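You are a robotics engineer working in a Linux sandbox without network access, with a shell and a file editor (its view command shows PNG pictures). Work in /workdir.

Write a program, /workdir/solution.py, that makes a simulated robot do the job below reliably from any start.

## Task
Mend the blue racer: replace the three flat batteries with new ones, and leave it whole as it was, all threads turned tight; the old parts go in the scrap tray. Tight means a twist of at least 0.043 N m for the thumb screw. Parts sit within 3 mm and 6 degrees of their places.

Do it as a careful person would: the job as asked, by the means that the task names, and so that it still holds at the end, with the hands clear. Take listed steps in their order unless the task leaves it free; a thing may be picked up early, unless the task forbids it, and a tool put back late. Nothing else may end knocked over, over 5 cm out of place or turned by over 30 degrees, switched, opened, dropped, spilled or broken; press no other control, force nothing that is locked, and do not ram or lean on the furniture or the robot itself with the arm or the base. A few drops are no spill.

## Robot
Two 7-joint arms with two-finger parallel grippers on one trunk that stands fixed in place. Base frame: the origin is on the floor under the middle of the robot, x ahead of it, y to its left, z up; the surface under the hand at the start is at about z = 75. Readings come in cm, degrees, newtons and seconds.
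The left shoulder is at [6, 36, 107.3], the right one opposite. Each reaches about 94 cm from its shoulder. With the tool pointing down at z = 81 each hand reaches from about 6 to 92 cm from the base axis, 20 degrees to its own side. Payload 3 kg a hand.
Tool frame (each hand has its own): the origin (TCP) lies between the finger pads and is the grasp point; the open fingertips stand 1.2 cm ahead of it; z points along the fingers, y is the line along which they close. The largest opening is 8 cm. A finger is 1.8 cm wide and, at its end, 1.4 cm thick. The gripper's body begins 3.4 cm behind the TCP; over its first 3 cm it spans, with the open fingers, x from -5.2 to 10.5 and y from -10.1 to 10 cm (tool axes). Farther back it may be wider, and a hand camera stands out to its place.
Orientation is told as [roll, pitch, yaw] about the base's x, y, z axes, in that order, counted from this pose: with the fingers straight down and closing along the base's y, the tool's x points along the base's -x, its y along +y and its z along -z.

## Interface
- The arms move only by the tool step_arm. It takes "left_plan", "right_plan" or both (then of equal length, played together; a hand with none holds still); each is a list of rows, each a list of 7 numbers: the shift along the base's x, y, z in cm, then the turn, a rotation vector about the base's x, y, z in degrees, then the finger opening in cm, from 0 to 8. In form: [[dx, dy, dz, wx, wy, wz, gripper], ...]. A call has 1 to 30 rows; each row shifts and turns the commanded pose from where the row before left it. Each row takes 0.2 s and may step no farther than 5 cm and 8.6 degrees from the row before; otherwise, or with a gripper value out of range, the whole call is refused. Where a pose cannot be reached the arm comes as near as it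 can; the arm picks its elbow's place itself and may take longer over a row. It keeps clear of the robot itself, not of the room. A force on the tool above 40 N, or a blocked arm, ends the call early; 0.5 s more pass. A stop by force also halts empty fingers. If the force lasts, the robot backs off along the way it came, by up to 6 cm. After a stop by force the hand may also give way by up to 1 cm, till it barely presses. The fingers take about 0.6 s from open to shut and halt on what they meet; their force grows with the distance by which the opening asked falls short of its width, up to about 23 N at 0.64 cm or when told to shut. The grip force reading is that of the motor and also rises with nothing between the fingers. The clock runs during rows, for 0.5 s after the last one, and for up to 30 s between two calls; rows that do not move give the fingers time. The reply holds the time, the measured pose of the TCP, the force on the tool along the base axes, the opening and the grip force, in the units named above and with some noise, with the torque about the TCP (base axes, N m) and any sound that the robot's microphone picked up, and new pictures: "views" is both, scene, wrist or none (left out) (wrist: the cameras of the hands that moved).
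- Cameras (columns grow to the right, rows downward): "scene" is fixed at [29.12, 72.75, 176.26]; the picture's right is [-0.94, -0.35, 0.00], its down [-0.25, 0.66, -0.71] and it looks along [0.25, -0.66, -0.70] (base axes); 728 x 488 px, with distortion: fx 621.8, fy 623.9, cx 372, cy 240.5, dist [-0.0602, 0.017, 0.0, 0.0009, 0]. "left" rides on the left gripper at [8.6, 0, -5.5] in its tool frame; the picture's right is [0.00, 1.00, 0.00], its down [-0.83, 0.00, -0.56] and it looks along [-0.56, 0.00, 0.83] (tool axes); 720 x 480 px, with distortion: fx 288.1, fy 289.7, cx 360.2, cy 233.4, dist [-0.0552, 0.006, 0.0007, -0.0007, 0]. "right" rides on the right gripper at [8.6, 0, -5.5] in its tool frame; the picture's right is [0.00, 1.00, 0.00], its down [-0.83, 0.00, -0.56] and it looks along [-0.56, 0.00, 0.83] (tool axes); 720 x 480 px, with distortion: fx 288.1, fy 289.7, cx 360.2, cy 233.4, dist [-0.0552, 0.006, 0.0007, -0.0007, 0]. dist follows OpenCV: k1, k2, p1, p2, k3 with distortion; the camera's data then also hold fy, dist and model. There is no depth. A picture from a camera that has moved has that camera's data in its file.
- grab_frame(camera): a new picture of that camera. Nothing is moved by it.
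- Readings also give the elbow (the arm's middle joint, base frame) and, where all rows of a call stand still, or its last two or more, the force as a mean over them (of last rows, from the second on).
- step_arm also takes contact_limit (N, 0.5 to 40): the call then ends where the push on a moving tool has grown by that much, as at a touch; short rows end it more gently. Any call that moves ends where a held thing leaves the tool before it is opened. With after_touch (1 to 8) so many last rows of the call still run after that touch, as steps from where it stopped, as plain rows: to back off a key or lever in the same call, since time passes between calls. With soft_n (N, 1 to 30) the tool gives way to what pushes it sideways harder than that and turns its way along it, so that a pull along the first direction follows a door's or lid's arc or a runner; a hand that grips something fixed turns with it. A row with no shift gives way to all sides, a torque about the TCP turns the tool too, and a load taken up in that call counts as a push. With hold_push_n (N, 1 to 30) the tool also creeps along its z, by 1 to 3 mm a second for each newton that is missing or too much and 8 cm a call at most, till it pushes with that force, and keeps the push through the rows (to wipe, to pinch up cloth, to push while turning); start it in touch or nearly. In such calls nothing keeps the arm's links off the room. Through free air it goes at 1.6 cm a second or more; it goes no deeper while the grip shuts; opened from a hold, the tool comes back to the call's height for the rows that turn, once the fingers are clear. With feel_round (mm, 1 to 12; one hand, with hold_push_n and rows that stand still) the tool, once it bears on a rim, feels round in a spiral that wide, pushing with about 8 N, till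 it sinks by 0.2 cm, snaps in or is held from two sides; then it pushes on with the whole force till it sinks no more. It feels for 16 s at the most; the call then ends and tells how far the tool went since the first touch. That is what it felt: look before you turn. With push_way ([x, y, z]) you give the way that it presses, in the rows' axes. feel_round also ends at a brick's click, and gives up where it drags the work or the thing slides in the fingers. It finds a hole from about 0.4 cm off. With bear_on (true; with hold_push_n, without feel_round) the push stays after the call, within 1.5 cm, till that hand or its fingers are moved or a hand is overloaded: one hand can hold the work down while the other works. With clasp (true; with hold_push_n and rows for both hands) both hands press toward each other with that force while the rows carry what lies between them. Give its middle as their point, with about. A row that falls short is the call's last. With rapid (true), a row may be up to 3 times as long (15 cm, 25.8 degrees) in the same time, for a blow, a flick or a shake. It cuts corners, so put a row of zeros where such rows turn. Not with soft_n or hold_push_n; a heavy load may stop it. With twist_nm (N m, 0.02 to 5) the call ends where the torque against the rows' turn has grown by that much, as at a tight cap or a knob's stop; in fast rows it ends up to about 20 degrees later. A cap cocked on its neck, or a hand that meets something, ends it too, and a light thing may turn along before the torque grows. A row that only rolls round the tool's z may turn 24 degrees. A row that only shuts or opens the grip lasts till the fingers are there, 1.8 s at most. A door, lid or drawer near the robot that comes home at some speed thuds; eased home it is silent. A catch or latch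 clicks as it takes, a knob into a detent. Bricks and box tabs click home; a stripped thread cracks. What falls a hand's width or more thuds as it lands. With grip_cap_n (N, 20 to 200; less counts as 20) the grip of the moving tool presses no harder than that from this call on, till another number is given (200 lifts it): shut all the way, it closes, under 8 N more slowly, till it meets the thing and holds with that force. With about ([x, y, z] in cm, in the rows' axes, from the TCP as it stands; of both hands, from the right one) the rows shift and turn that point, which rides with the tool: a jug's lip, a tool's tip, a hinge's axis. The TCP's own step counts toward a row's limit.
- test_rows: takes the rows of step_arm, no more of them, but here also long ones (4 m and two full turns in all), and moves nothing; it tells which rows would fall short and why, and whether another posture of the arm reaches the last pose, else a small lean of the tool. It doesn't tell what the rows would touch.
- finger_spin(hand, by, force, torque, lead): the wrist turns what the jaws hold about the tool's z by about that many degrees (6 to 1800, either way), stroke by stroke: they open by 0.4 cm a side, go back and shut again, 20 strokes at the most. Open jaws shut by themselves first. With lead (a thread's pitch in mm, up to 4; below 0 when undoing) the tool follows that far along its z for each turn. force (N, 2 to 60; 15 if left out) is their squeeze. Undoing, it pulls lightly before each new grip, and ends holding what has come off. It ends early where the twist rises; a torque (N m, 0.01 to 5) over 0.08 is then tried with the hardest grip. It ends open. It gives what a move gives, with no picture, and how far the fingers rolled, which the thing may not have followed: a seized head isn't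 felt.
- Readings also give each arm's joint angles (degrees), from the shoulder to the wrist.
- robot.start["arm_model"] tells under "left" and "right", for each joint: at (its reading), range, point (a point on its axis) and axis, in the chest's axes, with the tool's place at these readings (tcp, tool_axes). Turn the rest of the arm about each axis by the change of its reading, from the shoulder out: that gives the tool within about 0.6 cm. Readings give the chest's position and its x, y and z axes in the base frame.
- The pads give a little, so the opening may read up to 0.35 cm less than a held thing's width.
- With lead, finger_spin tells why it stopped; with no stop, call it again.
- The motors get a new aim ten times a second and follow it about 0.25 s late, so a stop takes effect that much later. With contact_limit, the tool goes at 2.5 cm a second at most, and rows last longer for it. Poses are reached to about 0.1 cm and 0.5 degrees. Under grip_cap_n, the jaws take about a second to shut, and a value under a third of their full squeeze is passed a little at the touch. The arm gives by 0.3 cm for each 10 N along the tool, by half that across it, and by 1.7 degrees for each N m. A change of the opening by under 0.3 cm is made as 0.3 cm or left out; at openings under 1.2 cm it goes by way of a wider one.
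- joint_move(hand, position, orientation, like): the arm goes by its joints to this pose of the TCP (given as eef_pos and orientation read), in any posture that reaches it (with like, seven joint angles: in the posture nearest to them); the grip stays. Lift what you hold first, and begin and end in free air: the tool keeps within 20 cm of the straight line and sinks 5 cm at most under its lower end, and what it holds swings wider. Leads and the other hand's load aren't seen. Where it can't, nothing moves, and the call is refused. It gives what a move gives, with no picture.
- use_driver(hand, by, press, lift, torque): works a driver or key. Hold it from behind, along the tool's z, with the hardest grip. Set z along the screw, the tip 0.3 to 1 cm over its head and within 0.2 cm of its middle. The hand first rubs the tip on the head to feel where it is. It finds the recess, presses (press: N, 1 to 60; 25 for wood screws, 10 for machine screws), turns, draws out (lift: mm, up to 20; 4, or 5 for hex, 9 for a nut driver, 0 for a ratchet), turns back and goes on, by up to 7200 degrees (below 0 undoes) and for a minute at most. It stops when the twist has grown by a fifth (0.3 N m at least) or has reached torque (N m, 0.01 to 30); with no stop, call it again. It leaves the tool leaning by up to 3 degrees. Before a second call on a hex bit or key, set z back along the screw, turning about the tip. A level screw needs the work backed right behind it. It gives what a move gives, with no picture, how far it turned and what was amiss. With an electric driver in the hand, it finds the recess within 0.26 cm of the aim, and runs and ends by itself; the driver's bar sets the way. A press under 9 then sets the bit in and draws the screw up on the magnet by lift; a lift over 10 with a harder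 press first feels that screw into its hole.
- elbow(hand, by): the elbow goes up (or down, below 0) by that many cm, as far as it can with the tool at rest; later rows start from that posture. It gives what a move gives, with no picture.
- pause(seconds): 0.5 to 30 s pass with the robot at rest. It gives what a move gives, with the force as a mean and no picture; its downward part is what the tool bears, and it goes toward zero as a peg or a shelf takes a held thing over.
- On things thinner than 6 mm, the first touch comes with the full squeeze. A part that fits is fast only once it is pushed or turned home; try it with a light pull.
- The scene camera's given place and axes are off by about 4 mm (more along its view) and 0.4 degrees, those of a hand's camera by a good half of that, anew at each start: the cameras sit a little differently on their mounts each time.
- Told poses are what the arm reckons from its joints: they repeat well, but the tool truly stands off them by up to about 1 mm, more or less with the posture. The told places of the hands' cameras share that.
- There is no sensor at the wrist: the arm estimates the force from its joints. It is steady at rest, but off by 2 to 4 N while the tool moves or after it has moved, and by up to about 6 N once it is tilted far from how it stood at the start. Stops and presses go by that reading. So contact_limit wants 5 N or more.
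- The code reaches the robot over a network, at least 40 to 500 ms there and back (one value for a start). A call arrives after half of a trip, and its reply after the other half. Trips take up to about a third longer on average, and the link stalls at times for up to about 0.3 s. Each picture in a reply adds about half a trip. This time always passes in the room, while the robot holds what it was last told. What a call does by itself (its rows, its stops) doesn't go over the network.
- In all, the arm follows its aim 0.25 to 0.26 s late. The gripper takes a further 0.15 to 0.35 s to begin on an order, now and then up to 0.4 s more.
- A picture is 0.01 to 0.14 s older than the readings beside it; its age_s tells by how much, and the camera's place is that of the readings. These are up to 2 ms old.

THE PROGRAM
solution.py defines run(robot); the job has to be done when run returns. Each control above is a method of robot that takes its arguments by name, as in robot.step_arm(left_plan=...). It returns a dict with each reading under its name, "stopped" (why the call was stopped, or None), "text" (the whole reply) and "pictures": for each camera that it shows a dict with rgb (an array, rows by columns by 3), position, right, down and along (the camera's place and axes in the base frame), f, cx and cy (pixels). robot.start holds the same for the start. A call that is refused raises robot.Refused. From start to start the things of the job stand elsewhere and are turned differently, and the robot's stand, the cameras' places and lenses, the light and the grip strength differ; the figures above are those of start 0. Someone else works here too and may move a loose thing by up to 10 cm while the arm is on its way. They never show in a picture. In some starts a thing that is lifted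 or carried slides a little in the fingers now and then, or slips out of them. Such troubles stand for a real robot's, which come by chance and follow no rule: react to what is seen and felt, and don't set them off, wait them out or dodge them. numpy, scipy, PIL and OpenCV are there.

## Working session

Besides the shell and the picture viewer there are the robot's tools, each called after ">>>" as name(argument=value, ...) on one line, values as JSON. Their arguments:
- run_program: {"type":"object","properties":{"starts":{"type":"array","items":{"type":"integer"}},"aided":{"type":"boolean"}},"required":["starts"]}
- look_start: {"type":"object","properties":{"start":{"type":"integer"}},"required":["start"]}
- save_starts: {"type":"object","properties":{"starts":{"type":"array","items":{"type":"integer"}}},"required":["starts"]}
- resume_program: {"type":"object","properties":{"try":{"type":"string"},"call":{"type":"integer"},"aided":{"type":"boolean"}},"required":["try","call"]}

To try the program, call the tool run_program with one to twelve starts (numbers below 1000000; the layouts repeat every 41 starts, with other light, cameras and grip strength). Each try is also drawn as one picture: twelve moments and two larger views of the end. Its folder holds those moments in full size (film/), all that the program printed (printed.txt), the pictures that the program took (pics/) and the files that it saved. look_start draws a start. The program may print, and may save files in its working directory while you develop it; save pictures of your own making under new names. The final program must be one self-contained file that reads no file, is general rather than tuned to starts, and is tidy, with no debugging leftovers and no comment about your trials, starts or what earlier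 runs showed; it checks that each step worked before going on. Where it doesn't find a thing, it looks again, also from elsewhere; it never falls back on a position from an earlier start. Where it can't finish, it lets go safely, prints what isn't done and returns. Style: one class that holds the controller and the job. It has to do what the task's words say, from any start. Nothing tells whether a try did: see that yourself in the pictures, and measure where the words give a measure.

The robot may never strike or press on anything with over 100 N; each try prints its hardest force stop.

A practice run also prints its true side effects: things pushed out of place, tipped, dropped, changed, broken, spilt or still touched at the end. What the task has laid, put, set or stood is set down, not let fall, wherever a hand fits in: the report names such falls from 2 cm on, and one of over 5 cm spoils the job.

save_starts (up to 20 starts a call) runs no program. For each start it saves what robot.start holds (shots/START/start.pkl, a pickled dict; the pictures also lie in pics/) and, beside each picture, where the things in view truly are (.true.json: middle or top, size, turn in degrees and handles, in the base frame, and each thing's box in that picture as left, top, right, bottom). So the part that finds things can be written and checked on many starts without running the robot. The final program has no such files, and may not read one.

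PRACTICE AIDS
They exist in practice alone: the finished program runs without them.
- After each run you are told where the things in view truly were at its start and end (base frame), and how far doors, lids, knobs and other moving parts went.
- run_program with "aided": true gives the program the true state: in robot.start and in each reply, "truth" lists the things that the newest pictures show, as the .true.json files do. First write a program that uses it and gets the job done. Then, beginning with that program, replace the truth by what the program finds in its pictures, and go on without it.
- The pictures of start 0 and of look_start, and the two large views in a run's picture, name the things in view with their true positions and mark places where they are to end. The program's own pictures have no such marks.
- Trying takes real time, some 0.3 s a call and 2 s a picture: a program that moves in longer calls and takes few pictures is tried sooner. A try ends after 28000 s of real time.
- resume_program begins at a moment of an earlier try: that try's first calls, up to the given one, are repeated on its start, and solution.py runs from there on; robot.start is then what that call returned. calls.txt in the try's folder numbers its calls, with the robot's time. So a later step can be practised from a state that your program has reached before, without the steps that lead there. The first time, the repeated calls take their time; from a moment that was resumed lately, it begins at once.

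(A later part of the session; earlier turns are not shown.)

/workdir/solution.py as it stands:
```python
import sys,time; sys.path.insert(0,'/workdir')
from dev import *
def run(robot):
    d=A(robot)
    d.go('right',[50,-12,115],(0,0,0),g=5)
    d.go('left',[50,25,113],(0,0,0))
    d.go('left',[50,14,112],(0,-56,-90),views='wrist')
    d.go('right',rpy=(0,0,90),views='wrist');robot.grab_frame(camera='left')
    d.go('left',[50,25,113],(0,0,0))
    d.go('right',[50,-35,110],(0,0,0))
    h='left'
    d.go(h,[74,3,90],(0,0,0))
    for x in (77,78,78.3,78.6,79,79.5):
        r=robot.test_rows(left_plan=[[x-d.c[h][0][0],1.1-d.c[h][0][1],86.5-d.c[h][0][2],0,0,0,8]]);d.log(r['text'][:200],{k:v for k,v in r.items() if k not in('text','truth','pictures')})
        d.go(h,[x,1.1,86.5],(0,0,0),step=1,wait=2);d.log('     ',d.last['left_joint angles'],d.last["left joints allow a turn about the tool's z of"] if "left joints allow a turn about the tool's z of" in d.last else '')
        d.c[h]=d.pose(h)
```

```bash
cd /workdir; cat > aided.py <<'E'
import numpy as np, pickle, itertools
from scipy.spatial.transform import Rotation as Rot
UP=np.array([0,0,1.])
def rot(yaw,tilt): return Rot.from_euler('yz',[tilt,yaw],degrees=True)
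class Job:
    def __init__(s,robot):
        s.r=robot;s.last=robot.start;s.f=open('log.txt','w');s.aim={};s.g={'left':8,'right':8};s.known={};s.meta=[]
        for h in s.g: s.aim[h]=np.r_[s.pos(h),0,0]
        s.side={'left':1,'right':-1};s.active=None;s.note(robot.start,'start')
    def log(s,*a): print(*a,file=s.f,flush=True)
    def pos(s,h): return np.array(s.last[h+'_eef_pos'])
    def note(s,r,tag,h=None):
        s.last=r
        if r.get('pictures'):
            for n in {t['name'] for t in r['truth']}: s.known[n]=[t for t in r['truth'] if t['name']==n]
            s.meta.append(dict(tag=tag,hand=h,truth=r['truth'],call=s.r._n-1,read={k:v for k,v in r.items() if k not in('pictures','truth','text')},cams={k:{a:b for a,b in v.items() if a!='rgb'} for k,v in r['pictures'].items()}))
            pickle.dump(s.meta,open('meta.pkl','wb'))
        if h:
            ex=[t[:150] for t in r['text'].split('\n') if not t.startswith(('time','left_','right_','chest','left joints','right joints','stopped in'))]
            s.log(f"c{s.r._n-1} {r['time']}",h[0],tag,r[h+'_eef_pos'],r[h+'_orientation'],'F',r[h+'_wrist_force'],'w',r[h+'_width'],r[h+'_grip_force'],'j7',r[h+'_joint angles'][6],(r['stopped'] or '')[:90],ex or '')
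            if r.get('pictures'): s.log('        T',[(t['name'][:5],t['centre'],t['yaw'],t['tilt']) for t in r['truth'] if t['name'] in tag])
    def go(s,h,p=None,yaw=None,tilt=None,g=None,step=4,look=None,pre=0,wait=1,dz=0,**kw):
        a=s.aim[h];b=a.copy()
        if p is not None: b[:3]=p
        if yaw is not None: b[3]=yaw
        if tilt is not None: b[4]=tilt
        b[2]+=dz;d=b-a
        if g is not None: s.g[h]=g
        pure=np.abs(d[[0,1,2,4]]).max()<1e-6 and b[4]==0
        n=int(np.ceil(max(np.linalg.norm(d[:3])/step,np.hypot(d[3],d[4])/(24 if pure else 8.4))-1e-6))
        P=[np.round(a+d*k/max(n,1),2) for k in range(n+1)]
        rows=[[0]*6]*pre+[[*(q[:3]-p[:3]),*(rot(*q[3:])*rot(*p[3:]).inv()).as_rotvec(degrees=True)] for p,q in zip(P,P[1:])]+[[0]*6]*wait
        rows=[[float(x) for x in r]+[s.g[h]] for r in rows]
        while len(rows)>30:
            s.r.step_arm(**{h+'_plan':rows[:25]},**kw);rows=rows[25:]
        if look: kw['views']='wrist'
        r=s.r.step_arm(**{h+'_plan':rows},**kw);s.aim[h]=b
        s.note(r,(look or 'go')+str(np.round(b,2).tolist()),h)
        if r['stopped'] or 'out of reach' in r['text'] or 'hold_push_n' in kw: s.sync(h)
        return r
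    def sync(s,h):
        m=Rot.from_euler('xyz',s.last[h+'_orientation'],degrees=True).as_matrix()
        y=np.degrees(np.arctan2(-m[0,1],m[1,1]));y+=360*round((s.aim[h][3]-y)/360)
        s.aim[h][:3]=s.pos(h)
        if abs(y-s.aim[h][3])>2: s.aim[h][3]=y
    def settle(s,h,p):
        for i in range(3):
            e=np.array(p)-s.pos(h)
            if np.abs(e).max()<0.035: break
            s.go(h,s.aim[h][:3]+e)
    def slack(s,h,p,yaw,tilt):
        z=rot(yaw,tilt).apply(-UP);d=np.array(p)-20.7*z-[6,36*s.side[h],107.3];a=d@z
        return 71.93-np.hypot(np.linalg.norm(d-a*z)-8.8,a)
    def lean(s,h,p,yaw,m=0.4):
        for t in sorted(np.arange(-40,40.1,.5),key=abs):
            if s.slack(h,np.array(p)+rot(yaw,t).apply(UP)*1.6,yaw,t)>m: return t
        return 99
    def j7(s,h,p,yaw): return np.degrees(np.arctan2(36-s.side[h]*p[1],p[0]-6))+s.side[h]*yaw
    def cost(s,h,p,yaw,w=1): return w*abs(s.lean(h,p,yaw))+3*max(0,abs(s.j7(h,p,yaw)+45)-158)
    def use(s,h):
        if s.active!=h:
            o='left' if h=='right' else 'right'
            s.go(o,dz=max(0,95-s.aim[o][2]));s.go(o,[45,45*s.side[o],110],0,0);s.active=h
        if h not in s.cal:
            s.cal.add(h);B=s.B
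            s.go(h,B+[-6,0,14],0,0,g=8,look='cal')
            for k,(off,yaw) in enumerate((((-1,-2,7),60),((-1,-2,7),0),((-2,-3,7),-90),((-2,0,7),-180))):
                s.go(h,B+off,s.aim[h][3]);s.go(h,yaw=yaw*s.side[h],look='cal')
    def over(s,h,p,yaw,tilt,g=None,look=None):
        z=s.B[2]+5.5
        if s.aim[h][2]<z: s.go(h,dz=z-s.aim[h][2],step=2)
        s.go(h,[p[0],p[1],max(z,p[2])],yaw,tilt,g=g,step=3,look=look)
    def get(s,n): return [np.array(t['centre']) for t in s.known[n]]
    def fail(s,why,h):
        s.go(h,dz=3,look='fail thumb screw cell cover flat battery fresh battery scrap tray');raise RuntimeError(why)
    def run(s):
        s.B=B=s.get('cell cover')[0]+[0,0.9,-0.5];s.cal=set();H=('left','right')
        S=B+[0,-5.9,0];stand=B+[-11.4,-10.45,-5.5]
        hs=min(H,key=lambda h:s.cost(h,S+UP,0,9)+s.cost(h,B,-90*s.side[h])+np.hypot(B[0],B[1]-36*s.side[h])*.1)
        h=hs;s.use(h);mid=-s.side[h]*(45+s.j7(h,S,0))
        s.over(h,S,mid-144,0,g=2.8,look='thumb screw');s.go(h,S+3.6*UP,look='thumb screw');s.settle(h,S+3*UP)
        s.go(h,dz=-1.1,step=.1,contact_limit=6);zc=s.pos(h)[2];G=np.r_[S[:2],zc+.1]
        s.go(h,G);s.settle(h,G)
        for i in range(8):
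            s.go(h,yaw=mid+144,g=0,pre=1,look='thumb screw' if i in(0,7) else None)
            if i<7: s.go(h,yaw=mid-144,g=2.6,pre=1)
        s.go(h,dz=1.5,step=.3,look='thumb screw')
        if s.last[h+'_width']<1: s.fail('screw stays',h)
        s.over(h,stand,0,0,look='thumb screw');s.go(h,stand+4*UP,step=2,look='thumb screw');s.settle(h,stand+3*UP)
        if s.last[h+'_width']<1: s.fail('screw lost',h)
        s.go(h,dz=-1.6,step=.1,contact_limit=5,look='thumb screw')
        if s.pos(h)[2]>79.7: s.go(h,wait=3,hold_push_n=5,feel_round=3,look='thumb screw')
        s.go(h,g=3);s.go(h,dz=3,look='thumb screw')
        hc=h=min(H,key=lambda h:s.cost(h,B,90,5)+(h!=s.active)*2);s.use(h)
        t=s.lean(h,B,90);s.over(h,B,90,t,g=7.4,look='cell cover');s.go(h,B+1.45*UP,step=1.5);s.go(h,g=0,look='cell cover');s.go(h,dz=1.5,step=.3,look='cell cover')
        park=B+[3,20.7*s.side[h],-6.7];py=-90*s.side[h];t=s.lean(h,park,py)
        s.over(h,park,py,t,look='cell cover');s.go(h,park+2.4*UP,step=2,look='cell cover');s.go(h,dz=-1.5,step=.1,contact_limit=5)
        if s.last[h+'_width']<5: s.fail('cover lost',h)
        s.go(h,g=7.4);s.go(h,dz=4,look='cell cover')
        slots=[B+[0,y,-.1] for y in(-2.5,0,2.5)]
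        for i,C in enumerate(slots):
            T=s.known['scrap tray'][0];Tc=np.array(T['centre'])
            h=min(H,key=lambda h:s.cost(h,C,-90*s.side[h],3)+.5*s.cost(h,Tc,0)+(h!=s.active)*5);s.use(h)
            y=-90*s.side[h];t=s.lean(h,C,y);G=C+rot(y,t).apply(UP)*(1.65+.4*abs(np.sin(np.radians(t))))
            s.over(h,G,y,t,g=6,look='flat battery');s.go(h,G,step=1.5);s.settle(h,G);s.go(h,g=0);s.go(h,dz=1.5,step=.5,look='flat battery')
            if s.last[h+'_width']<4: s.fail('cell not held',h)
            y=(T['yaw']+90+90)%180-90;s.over(h,Tc,y,s.lean(h,Tc,y),look='scrap tray flat battery')
            T=s.known['scrap tray'][0];Tc=np.array(T['centre']);y=(T['yaw']+90+90)%180-90
            P=Tc+rot(y,0).apply([2.1*(1-i),0,-.4]);t=s.lean(h,P,y);P=P+rot(y,t).apply(UP)*1.65
            s.go(h,P+1.2*UP,y,t,step=2);s.go(h,dz=-1.4,step=.1,contact_limit=5,look='flat battery')
            if s.last[h+'_width']<4: s.fail('cell lost',h)
            s.go(h,g=5.6);s.go(h,dz=6,look='scrap tray flat battery')
        fresh=[B+[-9,-16.7-3.8*k,-5.4] for k in range(3)]
        todo=[0,1,2]
        def opts(i,F): return [(s.cost(h,slots[i],y,3)+s.cost(h,F,y*(-1 if i==1 else 1))+(h!=s.active)*5,h,y) for h in H for y in(90,-90)]
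        while todo:
            perm=min(itertools.permutations(range(len(fresh))),key=lambda p:sum(min(opts(i,fresh[k]))[0]**2 for i,k in zip(todo,p)))
            c,h,y,i,k=min((*min(opts(i,fresh[k])),i,k) for i,k in zip(todo,perm));F=fresh.pop(k);todo.remove(i);C=slots[i];s.use(h)
            yp=y*(-1 if i==1 else 1);t=s.lean(h,F,yp);s.over(h,F,yp,t,g=6.2,look='fresh battery')
            F=min(s.get('fresh battery'),key=lambda q:np.linalg.norm(q-F))-[.08,0,0];G=F+rot(yp,t).apply(UP)*1.65
            s.go(h,G+2.5*UP,step=2,look='fresh battery');s.go(h,G,step=1);s.settle(h,G);s.go(h,g=0);s.go(h,dz=2,step=.5,look='fresh battery')
            t=s.lean(h,C,y);G=C+rot(y,t).apply(UP)*1.65+[.08*(1 if i==1 else -1),0,0]
            s.over(h,G,y,t,look='fresh battery');s.go(h,G+2.5*UP,step=2,look='fresh battery')
            if s.last[h+'_width']<4: s.fail('fresh lost',h)
            for k in range(4):
                s.go(h,G+1.2*UP);s.settle(h,G+1.2*UP);s.go(h,dz=-1.5,step=.1,contact_limit=5);e=s.pos(h)[2]-G[2]
                if e<.3: break
                G[0]+=(.07 if e>.8 else -.07)*(-1 if i==1 else 1)
            s.go(h,g=5.8);s.go(h,dz=4,look='fresh battery')
        h=hc;s.use(h);t=s.lean(h,park,py);s.over(h,park,py,t,g=7.6,look='cell cover')
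        T=s.known['cell cover'][0];y=T['yaw']+180;y+=360*round((py-y)/360);P=np.array(T['centre'])+rot(y,0).apply([.9,0,.95])
        s.go(h,P+3*UP,y,step=2,look='cell cover');s.go(h,P,step=1);s.settle(h,P);s.go(h,g=0);s.go(h,dz=2,step=.5,look='cell cover')
        s.over(h,B,90,s.lean(h,B,90),look='cell cover');s.go(h,B+3.5*UP,step=2,look='cell cover');s.settle(h,B+2.6*UP)
        if s.last[h+'_width']<5: s.fail('cover lost',h)
        s.go(h,dz=-1.8,step=.1,contact_limit=18);s.go(h,g=7.4);s.go(h,dz=4,look='cell cover')
        h=hs;s.use(h);s.over(h,stand,0,0,g=3,look='thumb screw');P=s.get('thumb screw')[0]+1.65*UP
        s.go(h,P+2*UP,step=2,look='thumb screw');s.go(h,P,step=1);s.settle(h,P);s.go(h,g=0);s.go(h,dz=2,step=.5,look='thumb screw')
        s.over(h,S,mid+144,0,look='thumb screw');s.go(h,S+4.8*UP,look='thumb screw');s.settle(h,S+3.7*UP)
        if s.last[h+'_width']<1: s.fail('screw lost',h)
        s.go(h,dz=-1.5,step=.1,contact_limit=5,look='thumb screw')
        if s.pos(h)[2]>zc+.35: s.go(h,wait=3,hold_push_n=5,feel_round=3,look='thumb screw')
        G=np.r_[S[:2],zc+.12]
        for i in range(6):
            s.go(h,yaw=mid-144,g=0,pre=1,look='thumb screw' if i in(0,5) else None);s.go(h,yaw=mid+144,g=2.6,pre=1)
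            if i==0: s.go(h,G);s.settle(h,G)
        for i in range(3):
            s.note(s.r.finger_spin(hand=h,by=540,force=20,lead=.7,torque=.06),'spin',h);s.g[h]=s.last[h+'_width'];s.sync(h)
            if s.last['stopped']: break
            s.go(h,G)
        s.go(h,dz=6,look='thumb screw')
def run(robot):
    try: Job(robot).run()
    except RuntimeError as e: print(e)
E
cp aided.py solution.py
```

```text
(no output)
```

>>> run_program(starts=[1,10], aided=true)

```text
start 1: the program ran to its end; ended at 173 s after 72 calls; force stops 1, the hardest at 53 N; side effects: rally car was pushed out of place; picture: runs/018_start1/film.png
truly, at the start (base frame, cm): fresh battery middle [69.3, -14.7, 77.7], turned -90.0 degrees; fresh battery middle [69.3, -18.5, 77.7], turned -90.0 degrees; fresh battery middle [69.3, -22.3, 77.7], turned -90.0 degrees; cell cover middle [78.3, 1.1, 83.6], turned -90.0 degrees; thumb screw middle [78.3, -3.9, 83.5], turned -90.0 degrees; rally scrap top [70.5, 22.7, 76.8], turned -90.0 degrees; scrap tray middle [70.5, 22.7, 77.9], turned -90.0 degrees; blue racer middle [78.3, 1.8, 80.5], turned -90.0 degrees
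truly, at the end (base frame, cm): fresh battery middle [69.3, -15.0, 77.7], turned -90.0 degrees; fresh battery middle [69.3, -18.8, 77.7], turned -90.0 degrees; fresh battery middle [69.3, -22.6, 77.7], turned -90.0 degrees; cell cover middle [81.9, 26.1, 82.8], turned 89.0 degrees; thumb screw middle [67.1, -8.8, 77.7], turned -161.0 degrees; rally scrap top [70.6, 22.3, 76.8], turned -90.0 degrees; battery job board middle [75.5, 1.6, 78.6], turned -90.0 degrees; blue racer middle [81.9, 24.0, 80.1], turned 89.0 degrees; scrap tray middle [70.6, 22.3, 77.9], turned -90.0 degrees; test button middle [100.0, 12.0, 77.0], slid to -0.0 (shut 0.0, open 0.3); blue racer leaflet middle [102.3, -19.5, 88.3], turned -91.0 degrees; battery tester middle [104.0, 12.0, 76.5], turned -90.0 degrees; screwdriver middle [94.2, 26.3, 75.8], turned -70.0 degrees; green box lid middle [119.7, 12.9, 77.8], turned to -0.0 degrees (shut 0.0, open 115.0)
truly, parts that move: test button slides from 0 (shut) to 3 (open) mm: -0 at the start, -0 to -0 on the way, -0 at the end; tester spring slides from 0 (shut) to 3 (open) mm: -0 at the start, -0 to -0 on the way, -0 at the end; charger switch slides from 0 (shut) to 14 (open) mm: 0 at the start, 0 to 0 on the way, 0 at the end; tester needle turns from 0 (shut) to 85 (open) degrees: 0 at the start, 0 to 0 on the way, 0 at the end; green box lid turns from 0 (shut) to 115 (open) degrees: -0 at the start, -0 to -0 on the way, -0 at the end
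cell not held

start 10: the program ran to its end; ended at 387 s after 193 calls; force stops 0; side effects: none; picture: runs/018_start10/film.png
truly, at the start (base frame, cm): fresh battery middle [54.3, -4.7, 77.7], turned -90.0 degrees; fresh battery middle [54.3, -8.5, 77.7], turned -90.0 degrees; fresh battery middle [54.3, -12.3, 77.7], turned -90.0 degrees; cell cover middle [63.3, 11.1, 83.6], turned -90.0 degrees; thumb screw middle [63.3, 6.1, 83.5], turned -90.0 degrees; rally scrap top [50.1, 8.6, 76.8], turned -168.0 degrees; blue racer middle [63.3, 11.8, 80.5], turned -90.0 degrees; scrap tray middle [50.1, 8.6, 77.9], turned -168.0 degrees; battery job board middle [60.5, 12.0, 78.6], turned -90.0 degrees; blue racer leaflet middle [86.3, -8.8, 88.3], turned -91.0 degrees; screwdriver middle [79.2, 36.3, 75.8], turned -70.0 degrees
truly, at the end (base frame, cm): cell cover middle [63.3, 11.1, 83.6], turned -91.0 degrees; thumb screw middle [63.2, 6.1, 83.5], turned 35.0 degrees; flat battery middle [49.7, 10.6, 77.5], turned -78.0 degrees; flat battery middle [50.0, 8.6, 77.5], turned 103.0 degrees; flat battery middle [50.6, 6.7, 77.5], turned -77.0 degrees; rally scrap top [50.1, 8.8, 76.8], turned -168.0 degrees; blue racer middle [63.3, 11.9, 80.5], turned -90.0 degrees; battery job board middle [60.5, 12.0, 78.6], turned -90.0 degrees; scrap tray middle [50.1, 8.8, 77.9], turned -168.0 degrees; blue racer leaflet middle [86.3, -8.8, 88.3], turned -91.0 degrees; test button middle [85.0, 22.0, 77.0], slid to -0.0 (shut 0.0, open 0.3); battery tester middle [89.0, 22.0, 76.5], turned -90.0 degrees; screwdriver middle [79.2, 36.3, 75.8], turned -70.0 degrees
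truly, parts that move: test button slides from 0 (shut) to 3 (open) mm: -0 at the start, -0 to -0 on the way, -0 at the end; tester spring slides from 0 (shut) to 3 (open) mm: -0 at the start, -0 to -0 on the way, -0 at the end; charger switch slides from 0 (shut) to 14 (open) mm: 0 at the start, 0 to 0 on the way, 0 at the end; tester needle turns from 0 (shut) to 85 (open) degrees: 0 at the start, 0 to 0 on the way, 0 at the end
```

```bash
cd /workdir; for R in $(ls -d runs/* | tail -2); do echo $R; grep -E "stopped|heard|reach|spin" $R/log.txt | sed 's/stopped in row//; s/ hand): the force on the tool changed.*as was asked//; s/F \[[^]]*\]//' | cut -c1-190; done
```

```text
runs/018_start1
c18 33.3 r go[78.36, -3.91, 84.92, -75.06, 0.0] [78.42, -3.86, 85.39] [0.0, 0.0, -75.0]  w 2.77 0.1 j7 97.9  12 (right; the 
c40 107.4 r thumb screw[66.9, -8.43, 78.99, 0.0, 0.0] [66.95, -8.4, 79.84] [0.0, 0.0, 0.4]  w 1.44 41.8 j7 27.3  9 (right; the  
c41 112.2 r thumb screw[66.95, -8.4, 79.84, 0.0, 0.0] [67.13, -8.37, 79.34] [-0.2, 0.4, -0.1]  w 1.44 41.8 j7 27.6  3 (right hand): it sank and bears again, or is held from two sides; the co
c62 157.3 l cell cover[81.3, 22.7, 78.8, -90.0, 0.0] [81.91, 24.58, 84.53] [0.2, 1.1, -90.1]  w 5.81 42.3 j7 -73.1  5 (left hand): the force on the tool passed its limit at 53 N (the reading
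c63 159.1 l go[81.91, 24.58, 83.03, -90.0, 0.0] [81.89, 24.71, 84.45] [0.1, 1.1, -90.1]  w 5.81 42.2 j7 -73.2  5 (left; the c ['stops so far: 1, the hardest at 53 N']
runs/018_start10
c16 22.7 l go[63.35, 6.09, 85.01, -216.56, 0.0] [63.29, 6.12, 85.38] [-0.1, 0.0, 143.6]  w 2.81 0.1 j7 -165.6  9 (left; the c 
c40 93.4 l thumb screw[51.89, 1.55, 78.99, 0.0, 0.0] [51.94, 1.54, 79.35] [0.0, 0.2, 0.1]  w 1.48 22.0 j7 40.0  15 (left; the  
c47 105.0 l cell cover[63.3, 12.0, 86.05, 90.0, 0.0] [63.27, 12.02, 86.02] [0.0, 0.0, 89.8]  w 5.85 22.0 j7 106.9  ['heard: pop']
c51 116.1 l go[66.3, 32.7, 77.3, -90.0, 0.0] [66.37, 32.68, 77.86] [0.0, 0.0, -90.2]  w 5.85 21.8 j7 -78.4  12 (left; the  
c63 134.8 l flat battery[50.54, 6.65, 78.95, -78.0, 0.0] [50.5, 6.68, 79.68] [0.1, -0.1, -78.1]  w 4.81 22.0 j7 -32.8  10 (left; the  
c75 152.9 l flat battery[50.1, 8.7, 78.95, -78.0, 0.0] [50.13, 8.7, 79.66] [0.1, -0.1, -77.9]  w 4.81 22.2 j7 -33.9  11 (left; the  
c89 172.8 l flat battery[49.66, 10.75, 78.95, -78.0, 0.0] [49.63, 10.72, 79.68] [0.1, 0.2, -78.2]  w 4.81 21.8 j7 -35.6  10 (left; the  
c108 198.9 l go[63.29, 9.43, 84.38, -90.0, 0.0] [63.24, 9.42, 84.68] [-0.1, 0.2, -90.0]  w 4.81 22.2 j7 -54.6  13 (left; the  
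c126 224.9 l go[63.19, 14.51, 84.36, -90.0, 0.0] [63.2, 14.52, 84.72] [0.0, 0.2, -90.0]  w 4.81 21.9 j7 -59.3  14 (left; the  
c143 253.2 l go[63.44, 12.02, 84.38, 90.0, 0.0] [63.4, 11.97, 84.68] [0.0, 0.1, 90.1]  w 4.81 21.7 j7 107.0  15 (left; the  
c160 284.7 l go[63.27, 11.9, 83.83, 90.0, 0.0] [63.35, 11.94, 84.53] [0.0, 0.0, 90.0]  w 5.82 21.6 j7 107.3  ['heard: snap']
c192 385.7 l spin [63.21, 6.1, 85.5] [-0.3, 0.3, -133.2]  w 2.47 0.0 j7 -90.2 the twist at the wrist rose to the torque asked for ['fingers rolled: 417.0', 'strokes: 4', 'stopped: the twist 
```

```bash
cd /workdir; grep -A1 -E "^c(5[3-9]|6[01]) " runs/018_start1/log.txt | cut -c1-200; grep -A1 -E "^c4[5-7] " runs/018_start10/log.txt | cut -c1-200; du -sh runs/018_start10; df -h /workdir | tail -1
```

```text
c53 133.4 l go[76.3, 2.0, 90.1, -90.0, 0.0] [76.24, 2.03, 90.06] [0.1, 0.2, -89.9] F [-1.1, -0.4, -0.6] w 8.02 0.0 j7 -57.3  
c54 135.1 l cal[76.3, 2.0, 90.1, -180.0, 0.0] [76.29, 2.01, 90.09] [0.0, 0.2, 179.9] F [0.1, -0.2, 0.4] w 8.02 0.1 j7 -143.5  
        T []
c56 143.4 l cell cover[78.3, 2.0, 88.6, 90.0, 0.0] [78.23, 2.02, 88.59] [-0.1, -0.1, 90.0] F [0.8, 0.2, 0.8] w 7.41 0.0 j7 113.5  
        T [('cell ', [78.3, 1.1, 83.6], -90.0, 0)]
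c57 145.0 l go[78.3, 2.0, 84.55, 90.0, 0.0] [78.26, 2.0, 84.57] [-0.1, -0.1, 89.9] F [-1.0, -0.6, 0.1] w 7.41 0.2 j7 113.4  
c58 146.8 l cell cover[78.3, 2.0, 84.55, 90.0, 0.0] [78.28, 2.0, 84.58] [-0.1, -0.1, 89.9] F [-0.3, -0.5, 0.2] w 5.81 42.3 j7 113.4  
        T [('cell ', [78.3, 1.1, 83.6], -90.0, 0)]
c59 148.8 l cell cover[78.3, 2.0, 86.05, 90.0, 0.0] [78.29, 2.03, 86.05] [-0.1, 0.0, 89.9] F [0.3, -0.1, -4.7] w 5.81 41.7 j7 113.4  
        T [('cell ', [78.3, 1.1, 85.1], -90.0, 0)]
c60 150.2 l go[78.3, 2.0, 88.6, 90.0, 0.0] [78.28, 2.01, 88.57] [-0.1, 0.0, 89.9] F [-0.5, 0.6, -4.1] w 5.81 41.9 j7 113.4  
c61 155.7 l cell cover[81.3, 22.7, 88.6, -90.0, 0.0] [81.25, 22.75, 88.59] [-0.1, 0.2, -89.5] F [-0.5, -1.0, -2.7] w 5.81 41.7 j7 -71.6  
        T [('cell ', [81.3, 23.6, 87.7], 90.0, 0)]
c45 101.5 l go[63.3, 12.0, 84.55, 90.0, 0.0] [63.24, 11.96, 84.53] [0.3, 0.0, 89.8] F [-2.0, -1.4, 1.2] w 7.41 0.0 j7 106.6  
c46 103.2 l cell cover[63.3, 12.0, 84.55, 90.0, 0.0] [63.25, 11.99, 84.54] [0.2, 0.0, 89.8] F [-0.2, -2.1, 1.7] w 5.85 21.3 j7 106.6  
        T [('cell ', [63.3, 11.1, 83.6], -90.0, 0)]
c47 105.0 l cell cover[63.3, 12.0, 86.05, 90.0, 0.0] [63.27, 12.02, 86.02] [0.0, 0.0, 89.8] F [-2.3, -1.0, 0.5] w 5.85 22.0 j7 106.9  ['heard: pop']
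        T [('cell ', [63.3, 11.1, 85.1], -90.0, 0)]
37M	runs/018_start10
/dev/vda        252G  1.8G   80G   3% /
```

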